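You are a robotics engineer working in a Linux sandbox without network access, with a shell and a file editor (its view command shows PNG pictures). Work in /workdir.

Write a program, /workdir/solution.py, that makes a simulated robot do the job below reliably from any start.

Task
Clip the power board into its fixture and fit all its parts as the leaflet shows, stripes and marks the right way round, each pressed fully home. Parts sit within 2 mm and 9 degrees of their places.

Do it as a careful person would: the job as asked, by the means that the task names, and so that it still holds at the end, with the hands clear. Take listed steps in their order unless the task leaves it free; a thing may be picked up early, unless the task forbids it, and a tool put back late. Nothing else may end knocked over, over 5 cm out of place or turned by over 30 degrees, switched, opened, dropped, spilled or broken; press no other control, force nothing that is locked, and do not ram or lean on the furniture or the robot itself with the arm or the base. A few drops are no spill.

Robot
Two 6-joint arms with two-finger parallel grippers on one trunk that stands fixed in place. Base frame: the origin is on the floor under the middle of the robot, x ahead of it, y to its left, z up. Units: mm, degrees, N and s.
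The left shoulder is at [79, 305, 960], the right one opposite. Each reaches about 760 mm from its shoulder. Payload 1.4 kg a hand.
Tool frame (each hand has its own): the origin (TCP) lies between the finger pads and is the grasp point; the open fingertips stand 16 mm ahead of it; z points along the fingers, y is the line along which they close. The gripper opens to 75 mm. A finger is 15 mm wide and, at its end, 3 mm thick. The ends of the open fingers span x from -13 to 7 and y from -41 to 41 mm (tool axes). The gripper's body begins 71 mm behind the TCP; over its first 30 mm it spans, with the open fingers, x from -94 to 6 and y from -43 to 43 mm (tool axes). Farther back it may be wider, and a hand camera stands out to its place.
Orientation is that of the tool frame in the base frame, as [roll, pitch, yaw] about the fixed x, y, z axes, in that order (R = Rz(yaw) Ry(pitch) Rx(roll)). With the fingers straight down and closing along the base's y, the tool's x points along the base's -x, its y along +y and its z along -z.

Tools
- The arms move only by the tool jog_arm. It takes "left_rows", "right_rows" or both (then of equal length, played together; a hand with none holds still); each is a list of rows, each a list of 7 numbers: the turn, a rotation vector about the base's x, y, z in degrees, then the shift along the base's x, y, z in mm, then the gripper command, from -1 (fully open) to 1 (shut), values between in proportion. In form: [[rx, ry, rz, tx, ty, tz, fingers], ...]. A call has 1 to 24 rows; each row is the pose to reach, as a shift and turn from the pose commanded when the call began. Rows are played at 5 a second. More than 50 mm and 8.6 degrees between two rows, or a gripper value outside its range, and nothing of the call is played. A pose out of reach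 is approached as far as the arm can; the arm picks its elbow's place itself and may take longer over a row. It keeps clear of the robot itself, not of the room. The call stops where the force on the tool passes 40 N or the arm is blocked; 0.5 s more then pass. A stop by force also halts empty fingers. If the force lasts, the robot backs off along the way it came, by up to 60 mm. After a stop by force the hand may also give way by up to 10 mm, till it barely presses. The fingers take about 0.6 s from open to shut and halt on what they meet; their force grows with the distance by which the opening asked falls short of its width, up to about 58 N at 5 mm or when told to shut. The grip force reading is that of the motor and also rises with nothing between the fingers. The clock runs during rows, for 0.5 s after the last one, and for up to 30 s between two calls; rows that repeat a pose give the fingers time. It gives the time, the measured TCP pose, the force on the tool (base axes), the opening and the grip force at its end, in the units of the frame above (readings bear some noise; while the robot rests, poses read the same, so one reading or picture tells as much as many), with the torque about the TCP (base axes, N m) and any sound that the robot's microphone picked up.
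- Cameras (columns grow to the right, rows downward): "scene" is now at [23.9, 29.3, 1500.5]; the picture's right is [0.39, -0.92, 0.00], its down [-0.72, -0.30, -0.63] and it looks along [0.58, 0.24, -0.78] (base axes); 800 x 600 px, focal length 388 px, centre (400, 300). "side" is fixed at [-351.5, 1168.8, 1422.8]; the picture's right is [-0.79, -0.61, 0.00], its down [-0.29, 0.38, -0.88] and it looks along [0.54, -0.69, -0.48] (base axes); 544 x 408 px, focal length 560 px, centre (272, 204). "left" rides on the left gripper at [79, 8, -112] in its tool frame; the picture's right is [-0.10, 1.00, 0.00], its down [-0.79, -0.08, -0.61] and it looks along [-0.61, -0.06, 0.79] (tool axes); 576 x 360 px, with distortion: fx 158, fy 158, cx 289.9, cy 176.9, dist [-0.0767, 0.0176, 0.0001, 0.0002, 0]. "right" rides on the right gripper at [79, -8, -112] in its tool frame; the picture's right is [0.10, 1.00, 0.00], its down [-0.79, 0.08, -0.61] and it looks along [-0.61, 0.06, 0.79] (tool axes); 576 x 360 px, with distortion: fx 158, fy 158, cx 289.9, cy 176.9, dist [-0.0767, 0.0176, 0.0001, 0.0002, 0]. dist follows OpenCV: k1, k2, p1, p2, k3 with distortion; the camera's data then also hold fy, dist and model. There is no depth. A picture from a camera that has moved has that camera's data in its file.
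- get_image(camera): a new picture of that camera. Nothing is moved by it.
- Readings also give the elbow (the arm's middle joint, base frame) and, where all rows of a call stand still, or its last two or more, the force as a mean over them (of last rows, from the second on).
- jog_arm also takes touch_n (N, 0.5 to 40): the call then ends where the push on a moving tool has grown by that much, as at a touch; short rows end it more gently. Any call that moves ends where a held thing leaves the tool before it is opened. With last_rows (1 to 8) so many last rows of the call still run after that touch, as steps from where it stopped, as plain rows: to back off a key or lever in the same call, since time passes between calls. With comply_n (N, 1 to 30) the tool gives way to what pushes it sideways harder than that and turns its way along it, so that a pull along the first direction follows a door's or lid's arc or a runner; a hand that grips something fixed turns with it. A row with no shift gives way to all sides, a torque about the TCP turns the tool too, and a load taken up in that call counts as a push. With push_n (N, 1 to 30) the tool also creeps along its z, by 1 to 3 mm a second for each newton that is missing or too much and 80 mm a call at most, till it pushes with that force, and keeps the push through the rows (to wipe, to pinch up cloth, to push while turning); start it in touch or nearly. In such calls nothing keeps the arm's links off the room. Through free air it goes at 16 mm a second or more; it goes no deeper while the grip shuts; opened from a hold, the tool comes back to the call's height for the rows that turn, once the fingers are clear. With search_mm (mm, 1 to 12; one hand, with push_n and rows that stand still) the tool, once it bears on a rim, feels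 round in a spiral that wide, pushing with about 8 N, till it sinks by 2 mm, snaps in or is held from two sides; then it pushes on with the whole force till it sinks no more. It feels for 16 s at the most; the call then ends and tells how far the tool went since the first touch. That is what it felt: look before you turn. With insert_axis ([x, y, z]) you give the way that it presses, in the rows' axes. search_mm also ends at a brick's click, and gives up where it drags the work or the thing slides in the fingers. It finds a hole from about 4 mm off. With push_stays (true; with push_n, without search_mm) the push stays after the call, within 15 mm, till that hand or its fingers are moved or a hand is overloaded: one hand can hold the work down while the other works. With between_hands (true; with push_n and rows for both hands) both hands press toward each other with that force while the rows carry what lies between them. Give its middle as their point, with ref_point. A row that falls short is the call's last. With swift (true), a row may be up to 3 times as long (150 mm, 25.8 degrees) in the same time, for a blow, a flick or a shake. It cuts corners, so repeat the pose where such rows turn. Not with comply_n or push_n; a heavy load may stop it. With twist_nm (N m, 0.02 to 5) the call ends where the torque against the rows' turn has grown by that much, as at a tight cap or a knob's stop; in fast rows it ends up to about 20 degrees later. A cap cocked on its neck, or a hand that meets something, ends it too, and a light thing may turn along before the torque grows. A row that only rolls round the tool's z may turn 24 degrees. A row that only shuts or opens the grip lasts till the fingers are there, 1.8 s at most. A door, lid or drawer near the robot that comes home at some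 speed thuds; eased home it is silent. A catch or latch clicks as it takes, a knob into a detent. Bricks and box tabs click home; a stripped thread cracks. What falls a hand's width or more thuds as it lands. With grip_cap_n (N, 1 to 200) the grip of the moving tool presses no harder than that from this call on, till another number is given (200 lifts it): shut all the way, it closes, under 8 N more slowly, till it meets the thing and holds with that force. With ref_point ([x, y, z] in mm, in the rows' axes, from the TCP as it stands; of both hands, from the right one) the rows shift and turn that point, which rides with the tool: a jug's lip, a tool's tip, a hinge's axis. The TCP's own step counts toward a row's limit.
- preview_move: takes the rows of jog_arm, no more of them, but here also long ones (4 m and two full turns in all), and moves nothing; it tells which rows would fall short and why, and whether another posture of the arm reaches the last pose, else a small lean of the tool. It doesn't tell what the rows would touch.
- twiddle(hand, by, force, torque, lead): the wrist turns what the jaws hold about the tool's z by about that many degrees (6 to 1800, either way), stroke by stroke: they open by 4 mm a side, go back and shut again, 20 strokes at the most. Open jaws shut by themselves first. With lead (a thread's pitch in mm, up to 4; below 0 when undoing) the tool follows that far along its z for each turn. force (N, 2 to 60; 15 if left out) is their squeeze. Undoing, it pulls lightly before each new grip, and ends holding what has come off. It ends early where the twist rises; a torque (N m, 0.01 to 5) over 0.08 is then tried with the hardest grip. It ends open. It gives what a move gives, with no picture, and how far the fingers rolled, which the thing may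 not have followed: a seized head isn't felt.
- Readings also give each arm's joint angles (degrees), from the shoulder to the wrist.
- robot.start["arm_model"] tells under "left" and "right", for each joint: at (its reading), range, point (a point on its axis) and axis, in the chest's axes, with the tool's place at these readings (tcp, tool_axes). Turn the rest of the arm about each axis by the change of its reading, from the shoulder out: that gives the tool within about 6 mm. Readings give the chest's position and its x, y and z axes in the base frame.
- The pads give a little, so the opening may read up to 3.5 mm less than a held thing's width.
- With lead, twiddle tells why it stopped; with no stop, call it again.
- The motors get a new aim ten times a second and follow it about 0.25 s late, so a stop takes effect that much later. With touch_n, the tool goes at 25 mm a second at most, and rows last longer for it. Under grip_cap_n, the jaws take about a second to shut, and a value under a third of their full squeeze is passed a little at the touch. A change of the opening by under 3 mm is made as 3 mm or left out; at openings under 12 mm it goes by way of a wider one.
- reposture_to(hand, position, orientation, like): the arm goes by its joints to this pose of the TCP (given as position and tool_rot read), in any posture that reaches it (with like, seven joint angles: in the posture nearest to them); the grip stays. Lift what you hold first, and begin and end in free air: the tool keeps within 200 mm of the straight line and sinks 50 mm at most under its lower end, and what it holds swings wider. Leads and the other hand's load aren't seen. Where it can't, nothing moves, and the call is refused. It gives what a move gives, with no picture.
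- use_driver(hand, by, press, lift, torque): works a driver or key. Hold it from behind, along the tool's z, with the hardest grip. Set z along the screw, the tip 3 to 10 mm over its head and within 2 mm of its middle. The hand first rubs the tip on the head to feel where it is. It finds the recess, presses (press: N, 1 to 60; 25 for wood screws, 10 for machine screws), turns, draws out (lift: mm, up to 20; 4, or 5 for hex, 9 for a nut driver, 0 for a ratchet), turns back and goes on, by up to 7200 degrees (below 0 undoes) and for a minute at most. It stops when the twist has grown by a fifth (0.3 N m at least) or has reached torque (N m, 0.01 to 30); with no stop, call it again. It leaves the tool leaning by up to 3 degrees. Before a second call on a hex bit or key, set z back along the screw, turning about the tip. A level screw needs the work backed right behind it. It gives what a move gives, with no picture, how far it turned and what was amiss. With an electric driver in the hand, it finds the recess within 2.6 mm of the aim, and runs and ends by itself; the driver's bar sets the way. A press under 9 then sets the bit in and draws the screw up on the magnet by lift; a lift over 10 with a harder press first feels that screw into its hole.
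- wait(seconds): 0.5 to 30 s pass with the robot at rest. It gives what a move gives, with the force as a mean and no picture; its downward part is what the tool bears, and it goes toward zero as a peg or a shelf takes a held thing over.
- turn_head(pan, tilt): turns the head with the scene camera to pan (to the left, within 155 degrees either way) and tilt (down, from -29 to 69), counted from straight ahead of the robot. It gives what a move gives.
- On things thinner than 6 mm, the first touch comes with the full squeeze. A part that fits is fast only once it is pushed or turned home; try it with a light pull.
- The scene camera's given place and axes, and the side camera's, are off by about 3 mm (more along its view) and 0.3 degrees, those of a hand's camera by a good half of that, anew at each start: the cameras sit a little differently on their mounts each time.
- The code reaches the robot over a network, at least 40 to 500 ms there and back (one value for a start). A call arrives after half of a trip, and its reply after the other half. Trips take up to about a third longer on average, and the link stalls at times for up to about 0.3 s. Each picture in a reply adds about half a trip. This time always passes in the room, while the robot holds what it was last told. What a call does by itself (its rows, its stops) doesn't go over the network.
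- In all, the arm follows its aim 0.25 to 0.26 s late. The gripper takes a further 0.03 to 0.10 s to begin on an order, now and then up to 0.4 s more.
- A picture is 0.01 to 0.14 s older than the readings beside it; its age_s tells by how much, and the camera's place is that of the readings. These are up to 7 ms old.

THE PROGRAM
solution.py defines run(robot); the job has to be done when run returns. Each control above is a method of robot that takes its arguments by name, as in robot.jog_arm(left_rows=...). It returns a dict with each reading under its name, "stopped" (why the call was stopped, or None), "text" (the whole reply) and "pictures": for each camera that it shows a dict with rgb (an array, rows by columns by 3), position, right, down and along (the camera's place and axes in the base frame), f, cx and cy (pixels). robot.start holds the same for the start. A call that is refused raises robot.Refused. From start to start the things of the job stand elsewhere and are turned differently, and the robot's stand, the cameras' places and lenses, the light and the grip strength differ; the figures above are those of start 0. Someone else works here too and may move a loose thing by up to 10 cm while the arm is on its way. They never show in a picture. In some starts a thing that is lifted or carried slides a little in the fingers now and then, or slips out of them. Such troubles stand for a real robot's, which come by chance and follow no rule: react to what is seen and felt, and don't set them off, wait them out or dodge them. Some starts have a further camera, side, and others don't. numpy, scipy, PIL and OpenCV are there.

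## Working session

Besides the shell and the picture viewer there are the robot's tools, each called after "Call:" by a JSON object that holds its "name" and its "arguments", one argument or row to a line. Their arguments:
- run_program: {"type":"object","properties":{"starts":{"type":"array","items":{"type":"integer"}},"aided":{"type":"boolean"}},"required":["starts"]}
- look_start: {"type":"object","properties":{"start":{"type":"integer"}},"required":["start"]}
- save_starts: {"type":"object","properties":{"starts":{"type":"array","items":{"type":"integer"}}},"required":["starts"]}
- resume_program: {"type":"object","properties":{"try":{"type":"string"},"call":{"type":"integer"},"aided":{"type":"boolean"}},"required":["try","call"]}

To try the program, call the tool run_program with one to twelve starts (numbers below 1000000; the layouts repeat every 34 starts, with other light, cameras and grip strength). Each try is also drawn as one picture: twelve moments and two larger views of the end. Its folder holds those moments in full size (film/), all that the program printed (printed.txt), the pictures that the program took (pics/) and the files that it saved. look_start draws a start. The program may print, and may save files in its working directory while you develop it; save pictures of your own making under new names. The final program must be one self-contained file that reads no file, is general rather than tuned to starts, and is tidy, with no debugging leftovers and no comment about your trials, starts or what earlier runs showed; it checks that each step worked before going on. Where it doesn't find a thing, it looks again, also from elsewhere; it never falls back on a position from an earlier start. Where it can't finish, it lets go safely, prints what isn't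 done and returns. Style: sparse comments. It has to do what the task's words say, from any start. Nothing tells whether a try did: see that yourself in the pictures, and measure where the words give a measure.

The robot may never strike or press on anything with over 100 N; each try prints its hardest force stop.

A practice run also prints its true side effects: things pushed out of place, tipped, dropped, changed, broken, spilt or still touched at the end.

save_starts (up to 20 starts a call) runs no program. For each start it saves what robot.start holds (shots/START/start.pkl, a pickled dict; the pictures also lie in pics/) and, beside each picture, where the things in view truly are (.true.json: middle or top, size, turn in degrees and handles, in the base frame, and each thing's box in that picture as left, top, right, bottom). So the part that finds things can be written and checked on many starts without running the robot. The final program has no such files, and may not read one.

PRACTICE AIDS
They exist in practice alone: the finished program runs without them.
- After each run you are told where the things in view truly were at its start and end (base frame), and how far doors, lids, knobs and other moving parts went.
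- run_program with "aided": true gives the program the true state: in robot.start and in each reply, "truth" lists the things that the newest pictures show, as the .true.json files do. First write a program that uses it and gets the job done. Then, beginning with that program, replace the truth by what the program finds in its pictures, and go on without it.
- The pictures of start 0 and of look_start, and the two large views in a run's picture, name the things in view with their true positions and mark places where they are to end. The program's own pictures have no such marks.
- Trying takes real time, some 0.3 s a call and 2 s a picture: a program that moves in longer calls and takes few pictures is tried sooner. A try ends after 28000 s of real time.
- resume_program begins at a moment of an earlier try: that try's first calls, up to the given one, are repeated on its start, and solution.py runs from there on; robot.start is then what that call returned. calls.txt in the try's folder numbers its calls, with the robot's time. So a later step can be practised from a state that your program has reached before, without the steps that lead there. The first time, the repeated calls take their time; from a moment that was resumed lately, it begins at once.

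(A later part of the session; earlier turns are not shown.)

```bash
cd /workdir; cat lg.py; python lg.py 050_start155 2850 3100 | cut -c1-220 | head -150
```

```text
import sys,glob,re
run=sorted(glob.glob(f'runs/{sys.argv[1]}*'))[0] if not glob.glob(f'runs/{sys.argv[1]}') else f'runs/{sys.argv[1]}';a,b=map(float,sys.argv[2:4]);drop=sys.argv[4] if len(sys.argv)>4 else 'board 0|fixture 0|furn'
dabs=[]
for l in open(run+'/log.txt'):
    m=re.match(r'(\d+) ',l)
    if m: t=int(m[1])
    if not a<=t<=b or re.search(drop,l): continue
    l=re.sub(r'\s+',' ',l).replace('[ ','[').replace('np.int64','').replace('array','').replace('. ',' ').replace('.]',']').replace('-0 ','0 ').replace(', ',',').replace(' 0.',' .').replace('-0.','-.')
    if ' dab ' in l: dabs.append(l);continue
    if dabs: print(dabs[-1],'z:',' '.join(d.split(']')[1].split()[-1] for d in dabs[:-1]));dabs=[]
    print(l[:170])
2856 dab 7 [-.3 -.7 0 ] [-.9 -.4 0 1.2] 5.93  z: 
2856 !! ['heard: snap'] 
2858 press 17 [1.8 -.4 18.2] [65.6 -46.3 1 ] 
2860 press 0 [-.1 -.8 .1] [64.2 -47.6 -.1] 
2864 see 490 l four-way .87 276 .96 |T 0 -1 0 y1 t0 
2864 sits True 7 [-.7 -.2 1.4 -.4 -1.5 -.2] 191 
2864 see 491 l header .87 152 .83 |T 0 -1 0 y2 t0 
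2864 sits True 0 [-.3 0 .6 -.5 -1 -.3] 209 
2864 see 492 l relay .78 284 .81 |T 1 -1 1 y0 t0 
2864 sits True 6 [-2.2 1.2 .8 4.1 5.2 -.4] 290 
2864 see 493 l small cap .83 165 .86 |T 1 -1 0 y1 t0 
2864 sits True 3 [-.1 .3 -1.3 1.1 .4 .2] 561 
2864 see 494 l small cap .79 46 .93 |T 1 -1 0 y0 t0 
2864 sits True 4 [-.5 .2 1.2 -1.6 3 -.1] 152 
2864 == 16 fit the three-way terminal call 1049 cpu 1227 MB 272 
2869 see 495 l three-way .84 208 .88 [1 0 -1 0 -1 1] |T -2 2 1 y0 t0 
2869 plan three-way terminal 2.28 left ((30),([0 ,10.9,7.7,68.6,-68.6,69.7])) 
2878 see 496 l three-way .84 153 .92 [0 0 0 0 1 0] |T -2 2 1 y0 t0 
2879 see 497 l three-way .76 110 .96 [0 0 0 0 0 0] |T -2 2 1 y0 t0 
2884 seize left True 29.1 30 [-.1 0 0 0 -.1 -.1] 
2892 ?? ['right hand would fall short: row 20,21 (row 20: the arm would meet the other arm; short by 47.0 mm and 331.0 degrees; another posture of the arm reac'] 
2902 weigh 4 [(0,0,52),(3,-50,-38),(2,-50,-41),(1,-50,-43)] 
2902 see 500 r three-way .64 58 .12 [0 0 0 0 0 0] |T 0 -1 0 y0 t1 
2902 see 501 r three-way .64 60 .16 [0 0 0 0 0 0] |T 0 -1 0 y0 t1 
2902 see 502 l three-way .8 155 .96 [0 -2 0 -3 0 0] |T 0 -2 -1 y1 t-2 
2902 see 503 l three-way .8 153 .96 [0 -2 0 -3 0 0] |T 0 -2 -1 y1 t-2 
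2902 ?? ['right hand would fall short: row 5,6,7,8,9,10,11,12,13,20 (row 5: the arm would meet the other arm; short by 34.0 mm and 10.0 degrees; anothe'] 
2926 see 506 r three-way .94 132 .76 [0 2 1 2 0 0] |T 1 0 1 y-1 t0 
2926 see 507 l three-way .9 108 .97 [0 0 0 0 0 0] |T 1 0 1 y-1 t0 
2926 see 508 l three-way .89 112 .97 [0 0 0 0 0 0] |T 1 0 1 y-1 t0 
2926 gauged [-.1 11.4 7.2 69.8 -69.5 69.3] moved [0 -.4 .6 -1.4 0 -.3] 
2926 plan three-way terminal inf 1.85 None 
2951 see 510 l three-way .78 64 .75 |T -1 -1 0 y0 t-1 
2951 see 511 l three-way .77 62 .75 |T -1 -1 0 y0 t-1 
2951 shift .27 
2951 see 513 r three-way .93 86 .94 [0 1 0 0 0 0] |T 0 -1 1 y0 t-1 
2953 see 515 r three-way .96 110 .96 [0 0 0 0 0 0] |T 0 -1 1 y0 t-1 
2956 see 517 r three-way .96 119 .91 [0 0 0 0 0 0] |T 0 -1 1 y0 t0 
2964 seize right True 13.1 14 [0 .4 0 -.3 0 .1] 
2986 see 520 l three-way .91 226 .82 [1 0 2 0 -1 0] |T 1 -1 1 y0 t1 
2986 see 521 r three-way .89 50 .73 [0 0 0 0 0 0] |T 1 -1 1 y0 t0 
2986 see 522 r three-way .89 49 .73 [0 0 0 0 0 0] |T 1 -1 1 y0 t0 
2986 gauged [4.6 0 21.4 -172.6 .1 50.7] moved [0.8 0 .7 -.1 .1 .1] 
2986 plan three-way terminal .2 inf None 
2996 see 524 r three-way .83 53 .81 |T -1 1 1 y0 t-1 
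2996 see 525 r three-way .82 48 .81 |T -1 1 1 y0 t-1 
2996 shift .23 
3009 dab 2 [-.5 -1.2 0 ] [-1.2 -2.6 0 5.1] 6.02  z: 6
3011 press 17 [0 -1.5 17.9] [-65.2 -48.7 5.4] 
3012 press 23 [-.3 -.7 23.4] [-64.9 -50.4 3.8] 
3014 press 27 [0.2 1.2 23.2] [-65.1 -50.4 4.4] 
3015 press 31 [2.4 3.3 24.7] [-64.3 -51.4 .8] 
3016 press 35 [1.6 2.5 28.7] [-64.9 -51.4 1.3] 
3017 press 39 [2.1 2.9 30.1] [-65.6 -51.2 1.4] 
3017 !! ['stopped in row 3 (right hand): the arm was blocked; the commanded pose is now the measured one'] 
3022 press 0 [0 -.1 3.3] [-66.6 -49 3.7] 
3022 see 529 r three-way .85 21 .61 |T -1 0 -1 y0 t1 
3022 see 530 r three-way .84 20 .6 |T -1 0 -1 y0 t1 
3022 shift .21 
3025 TROUBLE the three-way terminal doesn't go in @go_on_to.fill.fit_part 
3037 weigh 4 [(0,0,335),(3,-5,228),(1,-5,221),(2,-5,163)] 
3037 see 533 l three-way .93 335 .94 [0 0 0 0 0 0] |T 1 -1 1 y0 t0 
3037 see 534 r three-way .74 31 .79 [0 0 0 0 0 0] |T 1 -1 1 y-1 t0 
3037 see 535 r three-way .73 16 .78 [0 0 0 0 0 0] |T 1 -1 1 y-1 t0 
3037 gauged [4.3 .1 21.2 172.6 .3 -51 ] moved [0.4 0 .2 .1 -.2 -.3] 
3037 plan three-way terminal .21 inf None 
3047 see 537 r three-way .83 61 .81 |T -1 1 0 y0 t-1 
3047 see 538 r three-way .69 18 .76 |T -1 1 0 y0 t-1 
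3047 shift 1.13 
3060 dab 2 [-.6 -.2 .1] [1.3 -.2 0 2.1] 6.07  z: 6.1
3060 !! ['heard: snap'] 
3062 press 17 [1.8 .8 17.5] [-64.4 -46.9 -.1] 
3064 press 0 [-1.8 -1.5 -1 ] [-63.4 -47.6 -1.2] 
3068 see 543 r three-way .91 69 .21 |T 1 -1 1 y0 t0 
3068 sits True 8 [0.1 -.4 .1 -1.9 0 -.3] 166 
3068 see 544 r choke .69 104 .69 |T -5 1 1 y0 t-5 
3068 sits False 2 [0.6 5.6 -3.8 -1.7 -2.6 -1.6] 40 
3068 see 545 r relay .88 230 .74 |T 1 0 1 y0 t0 
3068 sits True 5 [0.3 .3 -1.2 1.9 -1.8 -.3] 397 
3068 see 546 r fuse .71 145 .86 |T 1 -1 -1 y0 t-34 
3068 sits True 1 [0.5 -.9 3 0 5.8 .7] 40 
3074 see 548 r choke .34 -91 .59 |T -5 1 1 y0 t-5 
3074 sits False 2 [3.6 -7 5.6 -14.5 1.6 3 ] 40 
3076 see 550 r choke .27 -256 .37 |T -5 1 1 y0 t-5 
3076 sits False 2 [1.5 -4.7 2.3 -13.3 -2.5 -2.3] 40 
3087 see 552 l choke .47 47 .72 |T -5 1 1 y0 t-5 
3087 sits False 2 [1.1 -6.6 9.4 -15.8 -.2 .4] 40 
3089 see 554 l choke .51 109 .72 |T -5 1 1 y0 t-5 
3089 sits False 2 [0.6 -6.3 8.4 -16.3 -.2 .4] 40 
3089 TROUBLE the choke doesn't sit right @fill.fit_part.insert 
3091 weigh 2 [(0,0,322),(1,-10,-271)] 
3091 see 555 l choke .65 317 .79 [1 3 4 -3 0 -1] |T -2 -1 5 y-1 t-2 
3091 plan choke .36 right ((15),([5 ,0 ,23.3,169.4,0 ,-61 ])) 
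```

```bash
cd /workdir; python lg.py 050_start155 3089 3175 | cut -c1-220 | head -90; ls runs/050_start155 | head; ls runs/050_start155/film
```

```text
3089 see 554 l choke .51 109 .72 |T -5 1 1 y0 t-5 
3089 sits False 2 [0.6 -6.3 8.4 -16.3 -.2 .4] 40 
3089 TROUBLE the choke doesn't sit right @fill.fit_part.insert 
3091 weigh 2 [(0,0,322),(1,-10,-271)] 
3091 see 555 l choke .65 317 .79 [1 3 4 -3 0 -1] |T -2 -1 5 y-1 t-2 
3091 plan choke .36 right ((15),([5 ,0 ,23.3,169.4,0 ,-61 ])) 
3104 see 556 r choke .67 46 .56 [0 2 -2 -1 0 0] |T 0 -2 2 y-1 t-1 
3107 see 557 r choke .76 73 .72 [0 0 0 -1 0 1] |T 0 -1 2 y-1 t0 
3112 seize right True 13.7 15 [0 1.1 0 .2 0 -.3] 
3126 !! ['stopped in row 11 (right hand): the arm was blocked; the commanded pose is now the measured one'] 
3132 !! ['stopped in row 8 (right hand): the force on the tool passed its limit at 40 N (the readings are from after the stop); the commanded pose is now the me'] 
3135 !! ['stopped in row 7 (right hand): the force on the tool passed its limit at 42 N (the readings are from after the stop); the commanded pose is now the me'] 
3137 TROUBLE the right arm has no clear way @gauge.gauge.meet [-73 12 86 72 0 2] [29 52 86 6 -39 -41] 
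3138 !! ['stopped in row 7 (right hand): the force on the tool passed its limit at 42 N (the readings are from after the stop); the commanded pose is now the me'] 
3141 !! ['stopped in row 7 (right hand): the force on the tool passed its limit at 45 N (the readings are from after the stop); the commanded pose is now the me'] 
3143 TROUBLE the right arm has no clear way @gauge.gauge.meet [-73 12 86 72 0 2] [29 49 94 -7 -37 -36] 
3144 !! ['stopped in row 14 (right hand): the held thing left the tool; the commanded pose is now the measured one'] 
3149 TROUBLE the right hand lost its hold @meet.travel.follow [-73 12 86 72 0 2] [30 44 77 15 -33 12] 
3166 ident 559 [498.6 43.1] choke 824 M0.24 m0.65 p0.62 | 
3166 weigh 2 [(0,0,189),(1,0,-146)] 
3175 see 560 l choke .59 165 .64 [-2 -2 -1 1 -2 0] |T 0 1 2 y179 t0 
3175 plan choke .38 right ((15),([-4.2,0 ,25.2,0 ,140.2,0 ])) 
calls.txt
film
film.png
fit002.jpg
fit002.pkl
fit003.jpg
fit003.pkl
fit004.jpg
fit004.pkl
fit005.jpg
00_0s.png
01_51s.png
02_173s.png
03_453s.png
04_745s.png
05_1184s.png
06_1584s.png
07_1961s.png
08_2425s.png
09_3158s.png
10_3481s.png
11_3750s.png
```

```bash
cd /workdir; cat full.py; cat exp.py
```

```text
import sys,re,cv2,numpy as np,pickle
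# full.py RUN cols start:t[:regex] ... -> whole picture of the last fit up to t
ims=[]
for a in sys.argv[3:]:
    s,t,*rx=a.split(':');d=f'runs/{sys.argv[1]}_start{s}';L=[l for l in open(d+'/log.txt') if re.match(r'\d+ +(see|ident) ',l) and int(l.split()[0])<=int(t) and re.search((rx+['.'])[0],l)]
    print(s,re.sub(r'\s+',' ',L[-1])[:150]);r=pickle.load(open(d+f'/fit{int(L[-1].split()[2]):03d}.pkl','rb'));im=(255*(cv2.imread(d+'/'+r['file'])[::-1,::-1]/255)**.75).astype(np.uint8).copy()
    cv2.putText(im,a,(2,350),0,.5,(0,255,255));ims.append(im)
c=int(sys.argv[2]);ims+=[0*ims[0]]*(-len(ims)%c)
im=np.vstack([np.hstack(ims[i:i+c]) for i in range(0,len(ims),c)]);k=min(1,1400/im.shape[1]);cv2.imwrite('v/a.png',cv2.resize(im,None,fx=k,fy=k,interpolation=cv2.INTER_AREA))
import sys; sys.path.insert(0,'/workdir')
from lib import *
import resource,pickle,time,os,json,traceback
from dev import fixture_from,things
np.set_printoptions(precision=1,suppress=True,linewidth=200)
NAME={'signal header':'header','cartridge fuse':'fuse','ring choke':'choke','board relay':'relay','finned regulator':'regulator'}
def tw(T): return untwist(T)*[1,1,1,57.3,57.3,57.3]
def show(c,size=200,gam=.7):
    ims=[c.seen,np.where(c.free[...,None],c.drawn,0)]
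    k=size/max(c.seen.shape[:2]); ims=[(255*(i.clip(0,255)/255)**gam).astype(np.uint8) for i in ims]
    return np.hstack([cv2.resize(i[::-1,::-1,::-1],None,fx=k,fy=k,interpolation=cv2.INTER_CUBIC) for i in ims])
CAP=[4200];WALL=[1e99];T0=time.time()
def learned(a,short):
    ways,points=axes(a.hand,links(a.hand,a.q))
    with open('learn.txt','a') as f: print(json.dumps([a.rig.reply['t'],a.hand,a.weight,a.clamped,*[np.round(deg(x),3).tolist() for x in (short,a.droop,a.friction,np.sign(a.lead)/57.2958,np.cross(ways,a.reading[:3,3]-points)[:,2]/1000/STIFFNESS)]]),file=f)
Arm.learned=learned
class Counted:
    "counts the calls, and keeps what stopped them"
    def __init__(s,r,n=0): s.true=[];s.r=r;s.n=n;s.start=r.start;s.Refused=r.Refused;s.log=print
    def __getattr__(s,k):
        def f(**kw):
            s.n+=1;r=getattr(s.r,k)(**kw)
            if r.get('t',0)>CAP[0] or time.time()>WALL[0]: raise SystemExit
            extra=[l[:150] for l in r['text'].split('\n') if l.startswith('stopped') or 'other arm' in l or 'out of reach' in l or 'sound' in l or 'heard' in l]
            if extra: s.log('  !!' if k!='preview_move' else '  ??',extra)
            if k=='get_image' and 'truth' in r: s.true=things(r['truth'])
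            return r
        return f
def kindof(n): return Kind(OPEN_FIXTURE) if n=='fixture' else BOARD if n=='board' else KINDS[n]
class Dev(Job):
    n=0;cheat=True
    def log(s,*a):
        with open('log.txt','a') as f: print(f"{s.rig.reply['t']:.0f}",*[round(float(x),2) if isinstance(x,(float,np.floating)) else x for x in a],file=f)
    def keep(s,view,thing,**kw):
        s.n+=1;p=view.picture(thing)
        if not hasattr(view,'file'): view.file=f'shot{s.n:03d}.png';cv2.imwrite(view.file,p.rgb[...,::-1])
        lab=lambda t:(t.name,t.world)
        pickle.dump(dict(name=thing and thing.name,hand=view.arm.hand,file=view.file,f=p.lens.f,centre=p.lens.centre,dist=p.lens.dist,soft=p.lens.softness,camera=p.camera,T=thing and thing.world,
            tools=[(a.hand,a.gap,a.tool) for a in s.arms.values()],held=getattr(thing,'holder',None) and thing.holder.hand,others=[lab(t) for t in s.parts if t is not thing],**kw),open(f'fit{s.n:03d}.pkl','wb'))
    def offtruth(s,thing,view=None):
        if not hasattr(s,'piv'): s.piv={t['name']:t for n in (startno()%34,) for c in ('scene','side','left','right') if os.path.exists(f:=f'/workdir/shots/{n}/pics/000_{c}.true.json') for t in json.load(open(f))['things'] if 'pivot' in t} if startno()<34 else {}
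        true=getattr(view,'true',s.rig.robot.true);s.piv.update({t['name']:t for t in true if 'pivot' in t})
        mine=[t for t in true if NAME.get(t['name'],t['name'])==thing.name]
        if len({n.split()[1] for n in s.piv})<2 or not mine: return ''
        T=shifted(fixture_from(s.piv.values())[0],-.9*UP)@inv(s.fixture.T)@thing.world;c=apply(T,thing.model.box.centre);t=min(mine,key=lambda t:norm(c-t['centre']))
        d=c-t['centre'];return f"|T {d[0]:.0f} {d[1]:.0f} {d[2]:.0f} y{(deg(heading(T))-t['yaw']+180)%360-180:.0f} t{deg(math.acos(T[2,2].clip(-1,1)))-t['tilt']:.0f}"
    def note(s,view,thing,found):
        s.keep(view,thing,match=found.match,off=s.offtruth(thing,view))
        s.log('  see',s.n,view.arm.hand[0],thing.name[:9],round(found.match,2),int(found.gain),round(found.presence,2),*([tw(inv(view.before)@thing.world).round().astype(int)] if thing.name not in('board','fixture') and getattr(view,'whose',0) is thing else []),s.offtruth(thing,view))
        if found.last: cv2.imwrite(f'fit{s.n:03d}.jpg',show(found.last))
    def weighed(s,part,ways,fits):
        o=sorted(range(len(fits)),key=lambda k:-ways[k][1]-fits[k].gain)
        s.log('  weigh',len(ways),[(k,int(ways[k][1]),int(fits[k].gain)) for k in o[:4]])
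    def identified(s,place,found):
        s.keep(View.last,None,place=place,true=View.last.true,k=0);s.log('ident',s.n,place[:2],*[f"{n[:8]} {sc:.0f} M{m:.2f} m{f[0][1].match:.2f} p{f[0][1].presence:.2f} |" for sc,m,n,f in found])
        for sc,m,n,f in sorted(found,key=lambda e:e[0]):
            if f[0][1].last: cv2.imwrite(f'fit{s.n:03d}.jpg',show(f[0][1].last))
    def furnished(s,f): s.log(' furn',[(int(e.gain),round(float(e.match),2)) for e in f])
    def charted(s,view,odd):
        s.n+=1;p=view.source;cv2.imwrite(f'scene{s.n:03d}.png',p.rgb[...,::-1]);pickle.dump((dict(f=p.lens.f,cx=p.lens.centre[0]+.5,cy=p.lens.centre[1]+.5),p.camera,{h:a.q for h,a in s.arms.items()}),open(f'scene{s.n:03d}.pkl','wb'))
        cv2.imwrite(f'odd{s.n:03d}.jpg',np.vstack([view.picture.rgb[...,::-1].astype(np.uint8),cv2.cvtColor(np.clip(odd*8,0,255).astype(np.uint8),cv2.COLOR_GRAY2BGR)]))
    def dabbed(s,part,k,spot,landed,turn): s.log('  dab',k,spot,landed,turn)
    def pressed(s,arm,push): s.log('  press',push,arm.force,*[tw(inv(s.board.T)@p.world)[:3] for p in s.parts if p.holder])
    def planned(s,part,a,b,G): s.log('plan',part.name,a,getattr(b,'hand',b),G and (G.width[0],tw(G.T[0])))
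    def troubled(s,t): s.log('TROUBLE',t,'@'+'.'.join(f.name for f in traceback.extract_tb(t.__traceback__)[-4:-1]),*[deg(a.q).round().astype(int) for a in s.arms.values() if 'hand' in str(t) or 'arm' in str(t)])
    def truth(s,cam='scene'): return things(s.rig.robot.get_image(camera=cam)['truth'])
    def mark(s,what):
        s.log('==',what,'call',s.rig.robot.n,'cpu',int(time.process_time()),'MB',resource.getrusage(0).ru_maxrss//1024);dump(s,f'state{s.rig.robot.n}.pkl')
    def seize(s,arm,part):
        w=part.world;r=super().seize(arm,part);s.log('  seize',arm.hand,r,arm.gap,part.width,tw(inv(w)@part.world));return r
    def gauge(s,p): w=p.T;super().gauge(p);s.log('  gauged',tw(inv(p.T)),'moved',tw(inv(w)@p.T))
    def turned_round(s,off): s.way=tw(off)
    def sits(s,part,view):
        r=super().sits(part,view);s.log('  sits',r,SLOTS.index(part.slot),s.way,int(part.credit));return r
    def slid(s,x): s.log('  shift',x);return x
    def belongs(s,*a): r=super().belongs(*a);r and s.log('  belongs');return r
    def read_clip(s,arm,p): super().read_clip(arm,p);s.log('  clip',p,arm.hand,s.clips[p])
_obs=View.observe
def observe(s,thing,least=.5): s.before=thing.world;s.whose=thing;return _obs(s,thing,least)
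View.observe=observe
def allthings(b): return [t for t in b.belief.spans if isinstance(t,Thing)]
def dump(b,name):
    r,lenses,rep,fu=b.rig.robot,b.rig.lenses,b.rig.reply,(b.furniture,b.leaflet)
    for t in allthings(b): t.kind=t.model=None
    b.rig.robot=b.rig.reply=None;b.furniture,b.leaflet=[[(m.solids,T) for m,T in x] for x in fu];b.calls=r.n
    b.rig.lenses={k:(dict(f=l.f,cx=l.centre[0]+.5,cy=l.centre[1]+.5,dist=l.dist),l.height,l.width,l.softness) for k,l in lenses.items()}
    c=b.__class__;b.__class__=Dev;pickle.dump(b,open(name,'wb'));b.__class__=c;b.rig.robot,b.rig.lenses,b.rig.reply,(b.furniture,b.leaflet)=r,lenses,rep,fu;rekind(b)
def rekind(b):
    for t in allthings(b):
        t.kind=kindof(t.name);t.model=t.kind.model
        if t.slot: t.slot=SLOTS[SLOTS.index(t.slot)]
def load(robot,name,cls=None):
    b=pickle.load(open('/workdir/runs/'+name+'.pkl','rb'));b.__class__=cls or b.__class__;b.rig.robot=Counted(robot,b.calls);b.rig.robot.log=b.log;b.rig.reply=robot.start;b.n=0
    if not hasattr(b,'leaflet'): b.leaflet,b.props,b.duds=b.hiders[:1],[],[];[setattr(t,'slides',0) for t in allthings(b)]
    if getattr(b,'top',None) is not None: b.inland=Map.depths(b.top)
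    for k,(d,h,w,soft) in b.rig.lenses.items(): b.rig.lenses[k]=Lens(dict(d,rgb=np.zeros((h,w,3))));b.rig.lenses[k].softness=soft
    b.furniture,b.leaflet=[[(Model(s),T) for s,T in x] for x in (b.furniture,b.leaflet)];rekind(b);return b
def txt(b): return [l for l in b.rig.reply['text'].split('\n') if (l.split(':')[0] not in b.rig.reply or l.startswith('stopped')) and 'joints allow' not in l and 'stops so far' not in l]+[b.rig.reply['stopped']]
_init=View.__init__
def init(s,*a): _init(s,*a);View.last=s;s.true=s.bench.rig.robot.true
View.__init__=init
def begin(robot,cls=Dev):
    r=Counted(robot);b=cls(r);r.log=b.log;return b
def startno(): return int(os.getcwd().split('start')[-1].split('_')[0])

def go(robot,state=None,upto=99,cls=Dev,skip=()):
    b=load(robot,state,cls) if state else begin(robot,cls)
    first=getattr(b,'stage',0);bad=0
    for k,(name,step) in zip(range(upto),b.steps()):
        if k>=first and k not in skip:
            b.stage=k;b.mishap=b.mishap and Trouble('x');b.mark(f'{k} {name}')
            try:
                if m:=b.attempt(step): raise m
            except SystemExit: b.log('FAILED cap');return b
            except Exception as e:
                b.log('FAILED',e if isinstance(e,Trouble) else traceback.format_exc()[-900:]);print('failed',name);bad+=1
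                b.mishap=Trouble('x')
                if k<3 or bad>2: return b
    b.stage=k+1;b.mark('end')
    return b
```

```bash
cd /workdir; rm -f v/*; python full.py 050 2 155:2864:three 155:3022:three 155:3068:choke 155:3089:choke 155:3107:choke 155:3175:choke; grep -n -i "choke" runs/050_start155/log.txt | sed -n 1,200p | awk '{print $1,$2,$3,$4,$5,$6,$7,$8,$9,$10,$11,$12,$13,$14,$15,$16,$17,$18,$19,$20,$21}' | awk -F: '{print $2}' | awk '$1>2250 && $1<3070' | cut -c1-110
```

```text
155 1666 ident 190 [415. 457.7] three-wa 889 M0.38 m0.87 p0.89 | 
155 3022 see 530 r three-way 0.84 20 0.6 |T -1 0 -1 y0 t1 
155 3068 see 544 r choke 0.69 104 0.69 |T -5 1 1 y-0 t-5 
155 3089 see 554 l choke 0.51 109 0.72 |T -5 1 1 y-0 t-5 
155 3107 see 557 r choke 0.76 73 0.72 [ 0 0 0 -1 0 1] |T -0 -1 2 y-1 t-0 
155 3175 see 560 l choke 0.59 165 0.64 [-2 -2 -1 1 -2 0] |T 0 1 2 y179 t-0 
2256 == 10 fit the choke call 677 cpu 1147 MB 272         
2266 see 319 l choke 0.63 309 0.8 [-1 0 0 0 -6 -1] |T -1 -3 1 y178 t5 
2266 plan choke 0.36 right (np.int64(15), array([ -4.2, 0. , 25.2, 0. , 140.2, 0. ]))     
2276 see 320 r choke 0.83 45 0.45 [1 0 0 0 0 1] |T -1 -2 1 y179 t5 
2278 see 321 r choke 0.83 83 0.49 [0 0 0 0 0 1] |T -0 -2 1 y179 t5 
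2292 see 323 l choke 0.84 200 0.8 [ 2 0 0 0 -4 0] |T -1 -1 1 y-179 t-0
2292 see 324 r choke 0.63 -31 0.67 [0 0 0 0 0 0] |T -1 -1 1 y-180 t0 
2292 see 325 r choke 0.64 28 0.79 [0 0 0 0 0 0] |T -1 -1 1 y-180 t0 
2292 plan choke 0.12 inf None               
2302 see 327 r choke 0.66 8 0.79 |T -1 -2 2 y180 t0       
2302 see 328 r choke 0.64 12 0.85 |T -1 -2 2 y180 t0       
2326 see 333 r choke 0.57 62 0.73 |T 1 -0 1 y-0 t0       
2329 see 336 r choke 0.56 -66 0.79 |T 1 -0 1 y-0 t0       
2672 see 433 r choke 0.82 87 0.71 |T 1 -0 1 y-0 t0       
2675 see 437 r choke 0.32 -175 0.09 |T 1 -0 1 y-0 t0       
2677 see 439 r choke 0.63 158 0.69 |T 1 -0 1 y-0 t0       
3068 see 544 r choke 0.69 104 0.69 |T -5 1 1 y-0 t-5       
```

View /workdir/v/a.png

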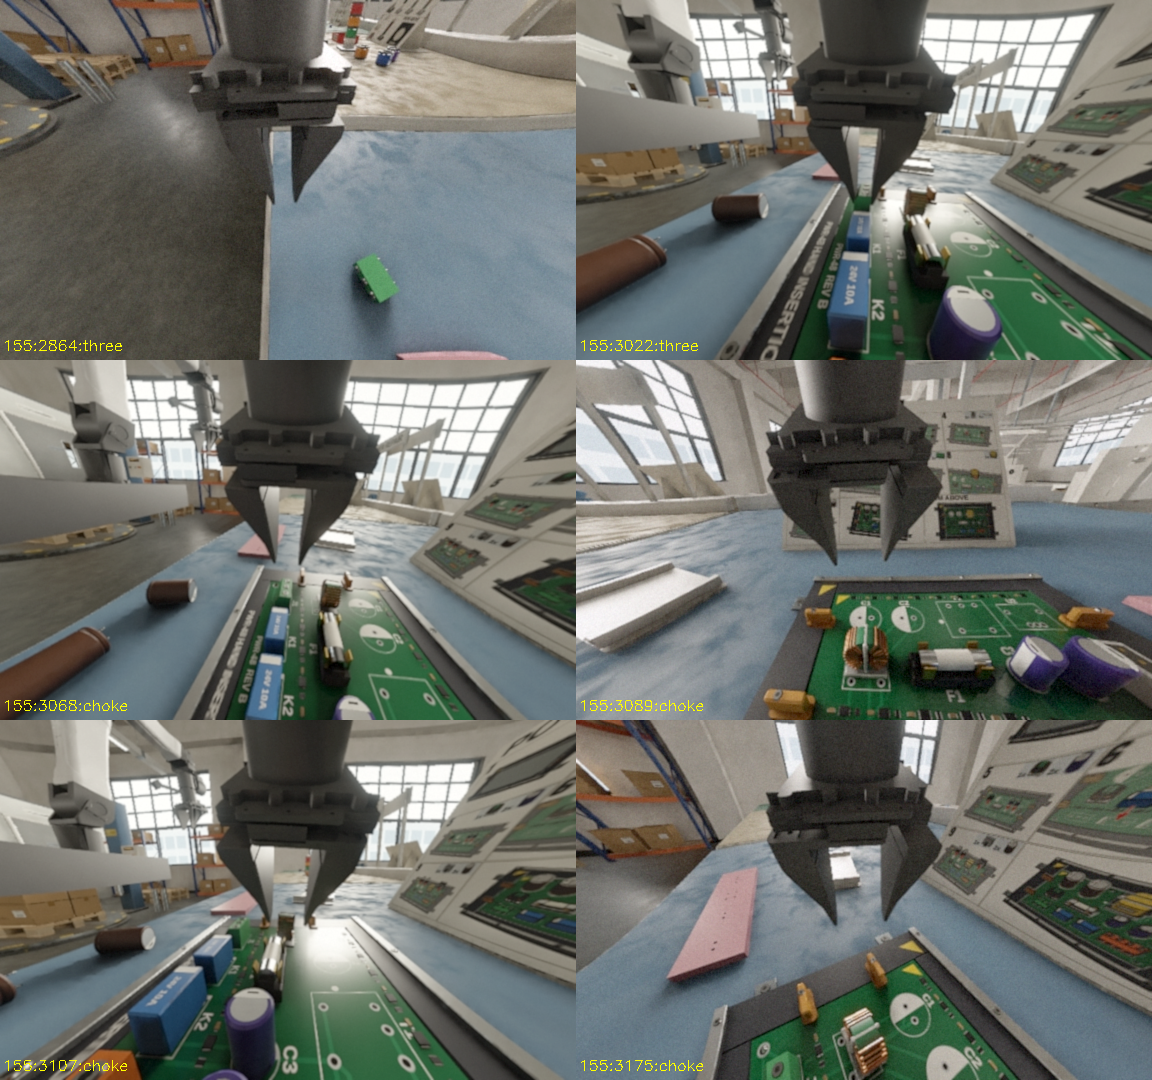

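```bash
cd /workdir; python lg.py 050_start157 778 880 | cut -c1-200 | head -50; echo; python lg.py 050_start160 512 640 | cut -c1-200 | head -50; grep -n furn runs/050_start157/log.txt runs/050_start160/log.txt | cut -c1-200
```

```text
780 see 160 l small cap .88 249 .9 |T 1 0 0 y1 t0 
780 sits True 3 [0.3 -.7 -.5 -.7 -1.6 -.6] 183 
780 see 161 l header .91 168 .97 |T 0 -1 0 y-1 t0 
780 sits True 0 [-.5 -.5 .2 -2.1 1.1 .5] 77 
780 see 162 l fuse .87 280 .94 |T 0 0 -1 y0 t-7 
780 sits True 1 [-.9 .5 2.2 0 -1.1 .1] 40 
780 == 12 fit the small capacitor call 394 cpu 206 MB 252 
786 weigh 7 [(0,0,236),(1,-4,205),(6,-19,205),(5,-12,172)] 
786 see 163 r small cap .86 235 .77 [0 3 -2 -1 -2 1] |T -1 -1 1 y-1 t2 
790 weigh 3 [(0,0,375),(1,-34,234),(2,-50,225)] 
790 see 164 r small cap .92 369 .87 [1 0 0 0 1 4] |T -1 -2 1 y3 t1 
790 plan small capacitor inf None None 
799 see 165 r small cap .92 190 .82 [0 1 0 0 0 4] |T -1 -3 1 y7 t1 
800 see 166 r small cap .9 164 .77 [0 1 0 0 0 1] |T 1 -2 0 y7 t2 
803 seize right True 14.8 16 [0.4 0 0 0 0 0 ] 
816 weigh 24 [(0,0,87),(11,-5,84),(1,-4,82),(10,-9,81)] 
816 see 167 r small cap .9 86 .73 [0 1 1 2 0 0] |T 0 -2 1 y3 t-4 
830 weigh 20 [(0,0,225),(1,-9,219),(10,-8,215),(8,-20,215)] 
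830 see 168 r small cap .96 223 .68 [-1 0 -1 18 6 2] |T -1 5 -7 y11 t1 
836 weigh 8 [(0,0,268),(1,-15,99),(3,-49,42),(2,-54,38)] 
836 see 169 r small cap .88 268 .83 [2 -5 1 2 1 -11] |T 1 0 -6 y0 t0 
836 plan small capacitor .89 right ((16),([-8.3,2.8,26.1,24 ,144.4,-7.3])) 
839 see 170 r small cap .89 192 .79 [0 -1 0 0 0 -3] |T 1 0 -6 y-3 t0 
840 see 171 r small cap .87 174 .78 [0 0 0 0 0 0] |T 1 0 -5 y-3 t0 
845 seize right True 14.4 16 [0 .1 0 0 0 0 ] 
874 weigh 24 [(9,-15,-208),(13,-50,-175),(12,-50,-203),(11,-5,-259)] 
874 see 174 l small cap .25 -287 .07 [0 0 0 0 0 0] |T -6 20 -1 y103 t-24 
874 weigh 24 [(11,-5,-204),(18,-50,-216),(17,-50,-274),(13,-50,-279)] 
874 see 175 l small cap .31 -267 .02 [0 0 0 0 0 0] |T -6 20 -1 y80 t-24 
874 weigh 2 [(0,0,91),(1,-57,118)] 
874 see 176 r small cap .8 75 .55 [-10 1 -2 5 4 11] |T -2 13 -5 y86 t-30 
874 see 177 r small cap .82 78 .57 [-10 1 -2 5 4 11] |T -2 13 -5 y86 t-30 

514 ident 72 [478.7 -249.8] header 618 M0.37 m0.95 p0.95 | 
514 weigh 8 [(0,0,471),(3,0,401),(5,0,88),(4,0,83)] 
514 == 8 fit the header call 208 cpu 182 MB 247 
522 see 73 r header .86 425 .93 [3 2 -4 4 2 1] |T 11 -1 -1 y0 t1 
522 plan header 1.06 right ((24),([3.1,0 ,22.7,174.5,0 ,-44.3])) 
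528 see 74 r header .91 157 .92 [4 0 -2 0 0 1] |T 7 -3 -3 y1 t1 
530 see 75 r header .89 106 .92 [0 1 0 0 0 0] |T 8 -3 -3 y1 t2 
534 seize right True 23.0 24 [0 -.1 0 -.2 0 -.2] 
547 !! ['stopped in row 9 (right hand): the held thing left the tool; the commanded pose is now the measured one'] 
550 TROUBLE the right hand lost its hold @meet.travel.follow [-74 12 85 73 0 1] [14 33 98 24 -20 -43] 
568 ident 77 [685.9 -301.2] transfor 855 M0.27 m0.75 p0.86 | regulato 350 M0.14 m0.56 p0.40 | 
568 weigh 6 [(3,0,359),(0,0,349),(4,0,132),(5,0,118)] 
579 ident 78 [488.6 -214.3] header 655 M0.39 m0.96 p0.94 | 
579 weigh 7 [(0,0,500),(3,0,411),(6,0,34),(4,0,26)] 
589 see 79 r header .87 407 .79 [2 -1 3 1 0 0] |T 4 -1 1 y0 t0 
589 plan header 1.03 right ((24),([3.6,0 ,20.7,174.2,0 ,-45.4])) 
593 see 80 r header .87 112 .82 [3 2 -3 0 1 1] |T 4 -5 -1 y1 t0 
595 see 81 r header .81 11 .63 [0 1 0 0 0 0] |T 5 -5 -2 y1 t0 
599 seize right True 22.8 24 [0 .7 0 0 0 -.2] 
601 !! ['stopped in row 15 (right hand): the held thing left the tool; the commanded pose is now the measured one'] 
606 TROUBLE the right hand lost its hold @meet.travel.follow [-74 12 85 73 0 1] [11 41 84 31 -46 12] 
626 ident 83 [488.8 -305.6] transfor 749 M0.14 m0.57 p0.70 | 
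626 weigh 4 [(0,0,280),(3,0,75),(2,0,-263),(1,0,-464)] 
runs/050_start157/log.txt:2:8  furn [(2521, 0.46), (2521, 0.46)]
runs/050_start157/log.txt:3:8  furn [(936, 0.78)]
runs/050_start157/log.txt:4:8  furn [(1062, 0.89)]
runs/050_start157/log.txt:5:8  furn [(-150, 0.07)]
runs/050_start157/log.txt:71:260  furn [(927, 0.78)]
runs/050_start157/log.txt:72:260  furn [(1058, 0.89)]
runs/050_start157/log.txt:73:260  furn [(220, 0.48)]
runs/050_start160/log.txt:2:8  furn [(2214, 0.47), (2215, 0.47)]
runs/050_start160/log.txt:3:8  furn [(920, 0.75)]
runs/050_start160/log.txt:4:8  furn [(979, 0.82)]
runs/050_start160/log.txt:5:8  furn [(-142, 0.35)]
runs/050_start160/log.txt:87:361  furn [(928, 0.75)]
runs/050_start160/log.txt:88:361  furn [(992, 0.83)]
runs/050_start160/log.txt:89:361  furn [(306, 0.56)]
runs/050_start160/log.txt:133:558  furn [(190, 0.53)]
runs/050_start160/log.txt:134:558  furn [(992, 0.83)]
runs/050_start160/log.txt:135:558  furn [(308, 0.56)]
runs/050_start160/log.txt:147:614  furn [(186, 0.58)]
runs/050_start160/log.txt:148:614  furn [(986, 0.82)]
runs/050_start160/log.txt:149:614  furn [(300, 0.56)]
runs/050_start160/log.txt:375:1394  furn [(-287, 0.1)]
runs/050_start160/log.txt:376:1394  furn [(989, 0.82)]
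runs/050_start160/log.txt:377:1394  furn [(294, 0.55)]
runs/050_start160/log.txt:486:2235  furn [(-288, 0.09)]
runs/050_start160/log.txt:487:2235  furn [(984, 0.83)]
runs/050_start160/log.txt:488:2235  furn [(308, 0.56)]
runs/050_start160/log.txt:549:2739  furn [(-230, 0.09)]
runs/050_start160/log.txt:550:2739  furn [(917, 0.83)]
runs/050_start160/log.txt:551:2739  furn [(262, 0.56)]
runs/050_start160/log.txt:554:2772  furn [(-51, 0.13)]
runs/050_start160/log.txt:555:2772  furn [(1196, 0.83)]
runs/050_start160/log.txt:556:2772  furn [(441, 0.57)]
runs/050_start160/log.txt:582:2860  furn [(-75, 0.19)]
runs/050_start160/log.txt:583:2860  furn [(969, 0.82)]
runs/050_start160/log.txt:584:2860  furn [(298, 0.56)]
```

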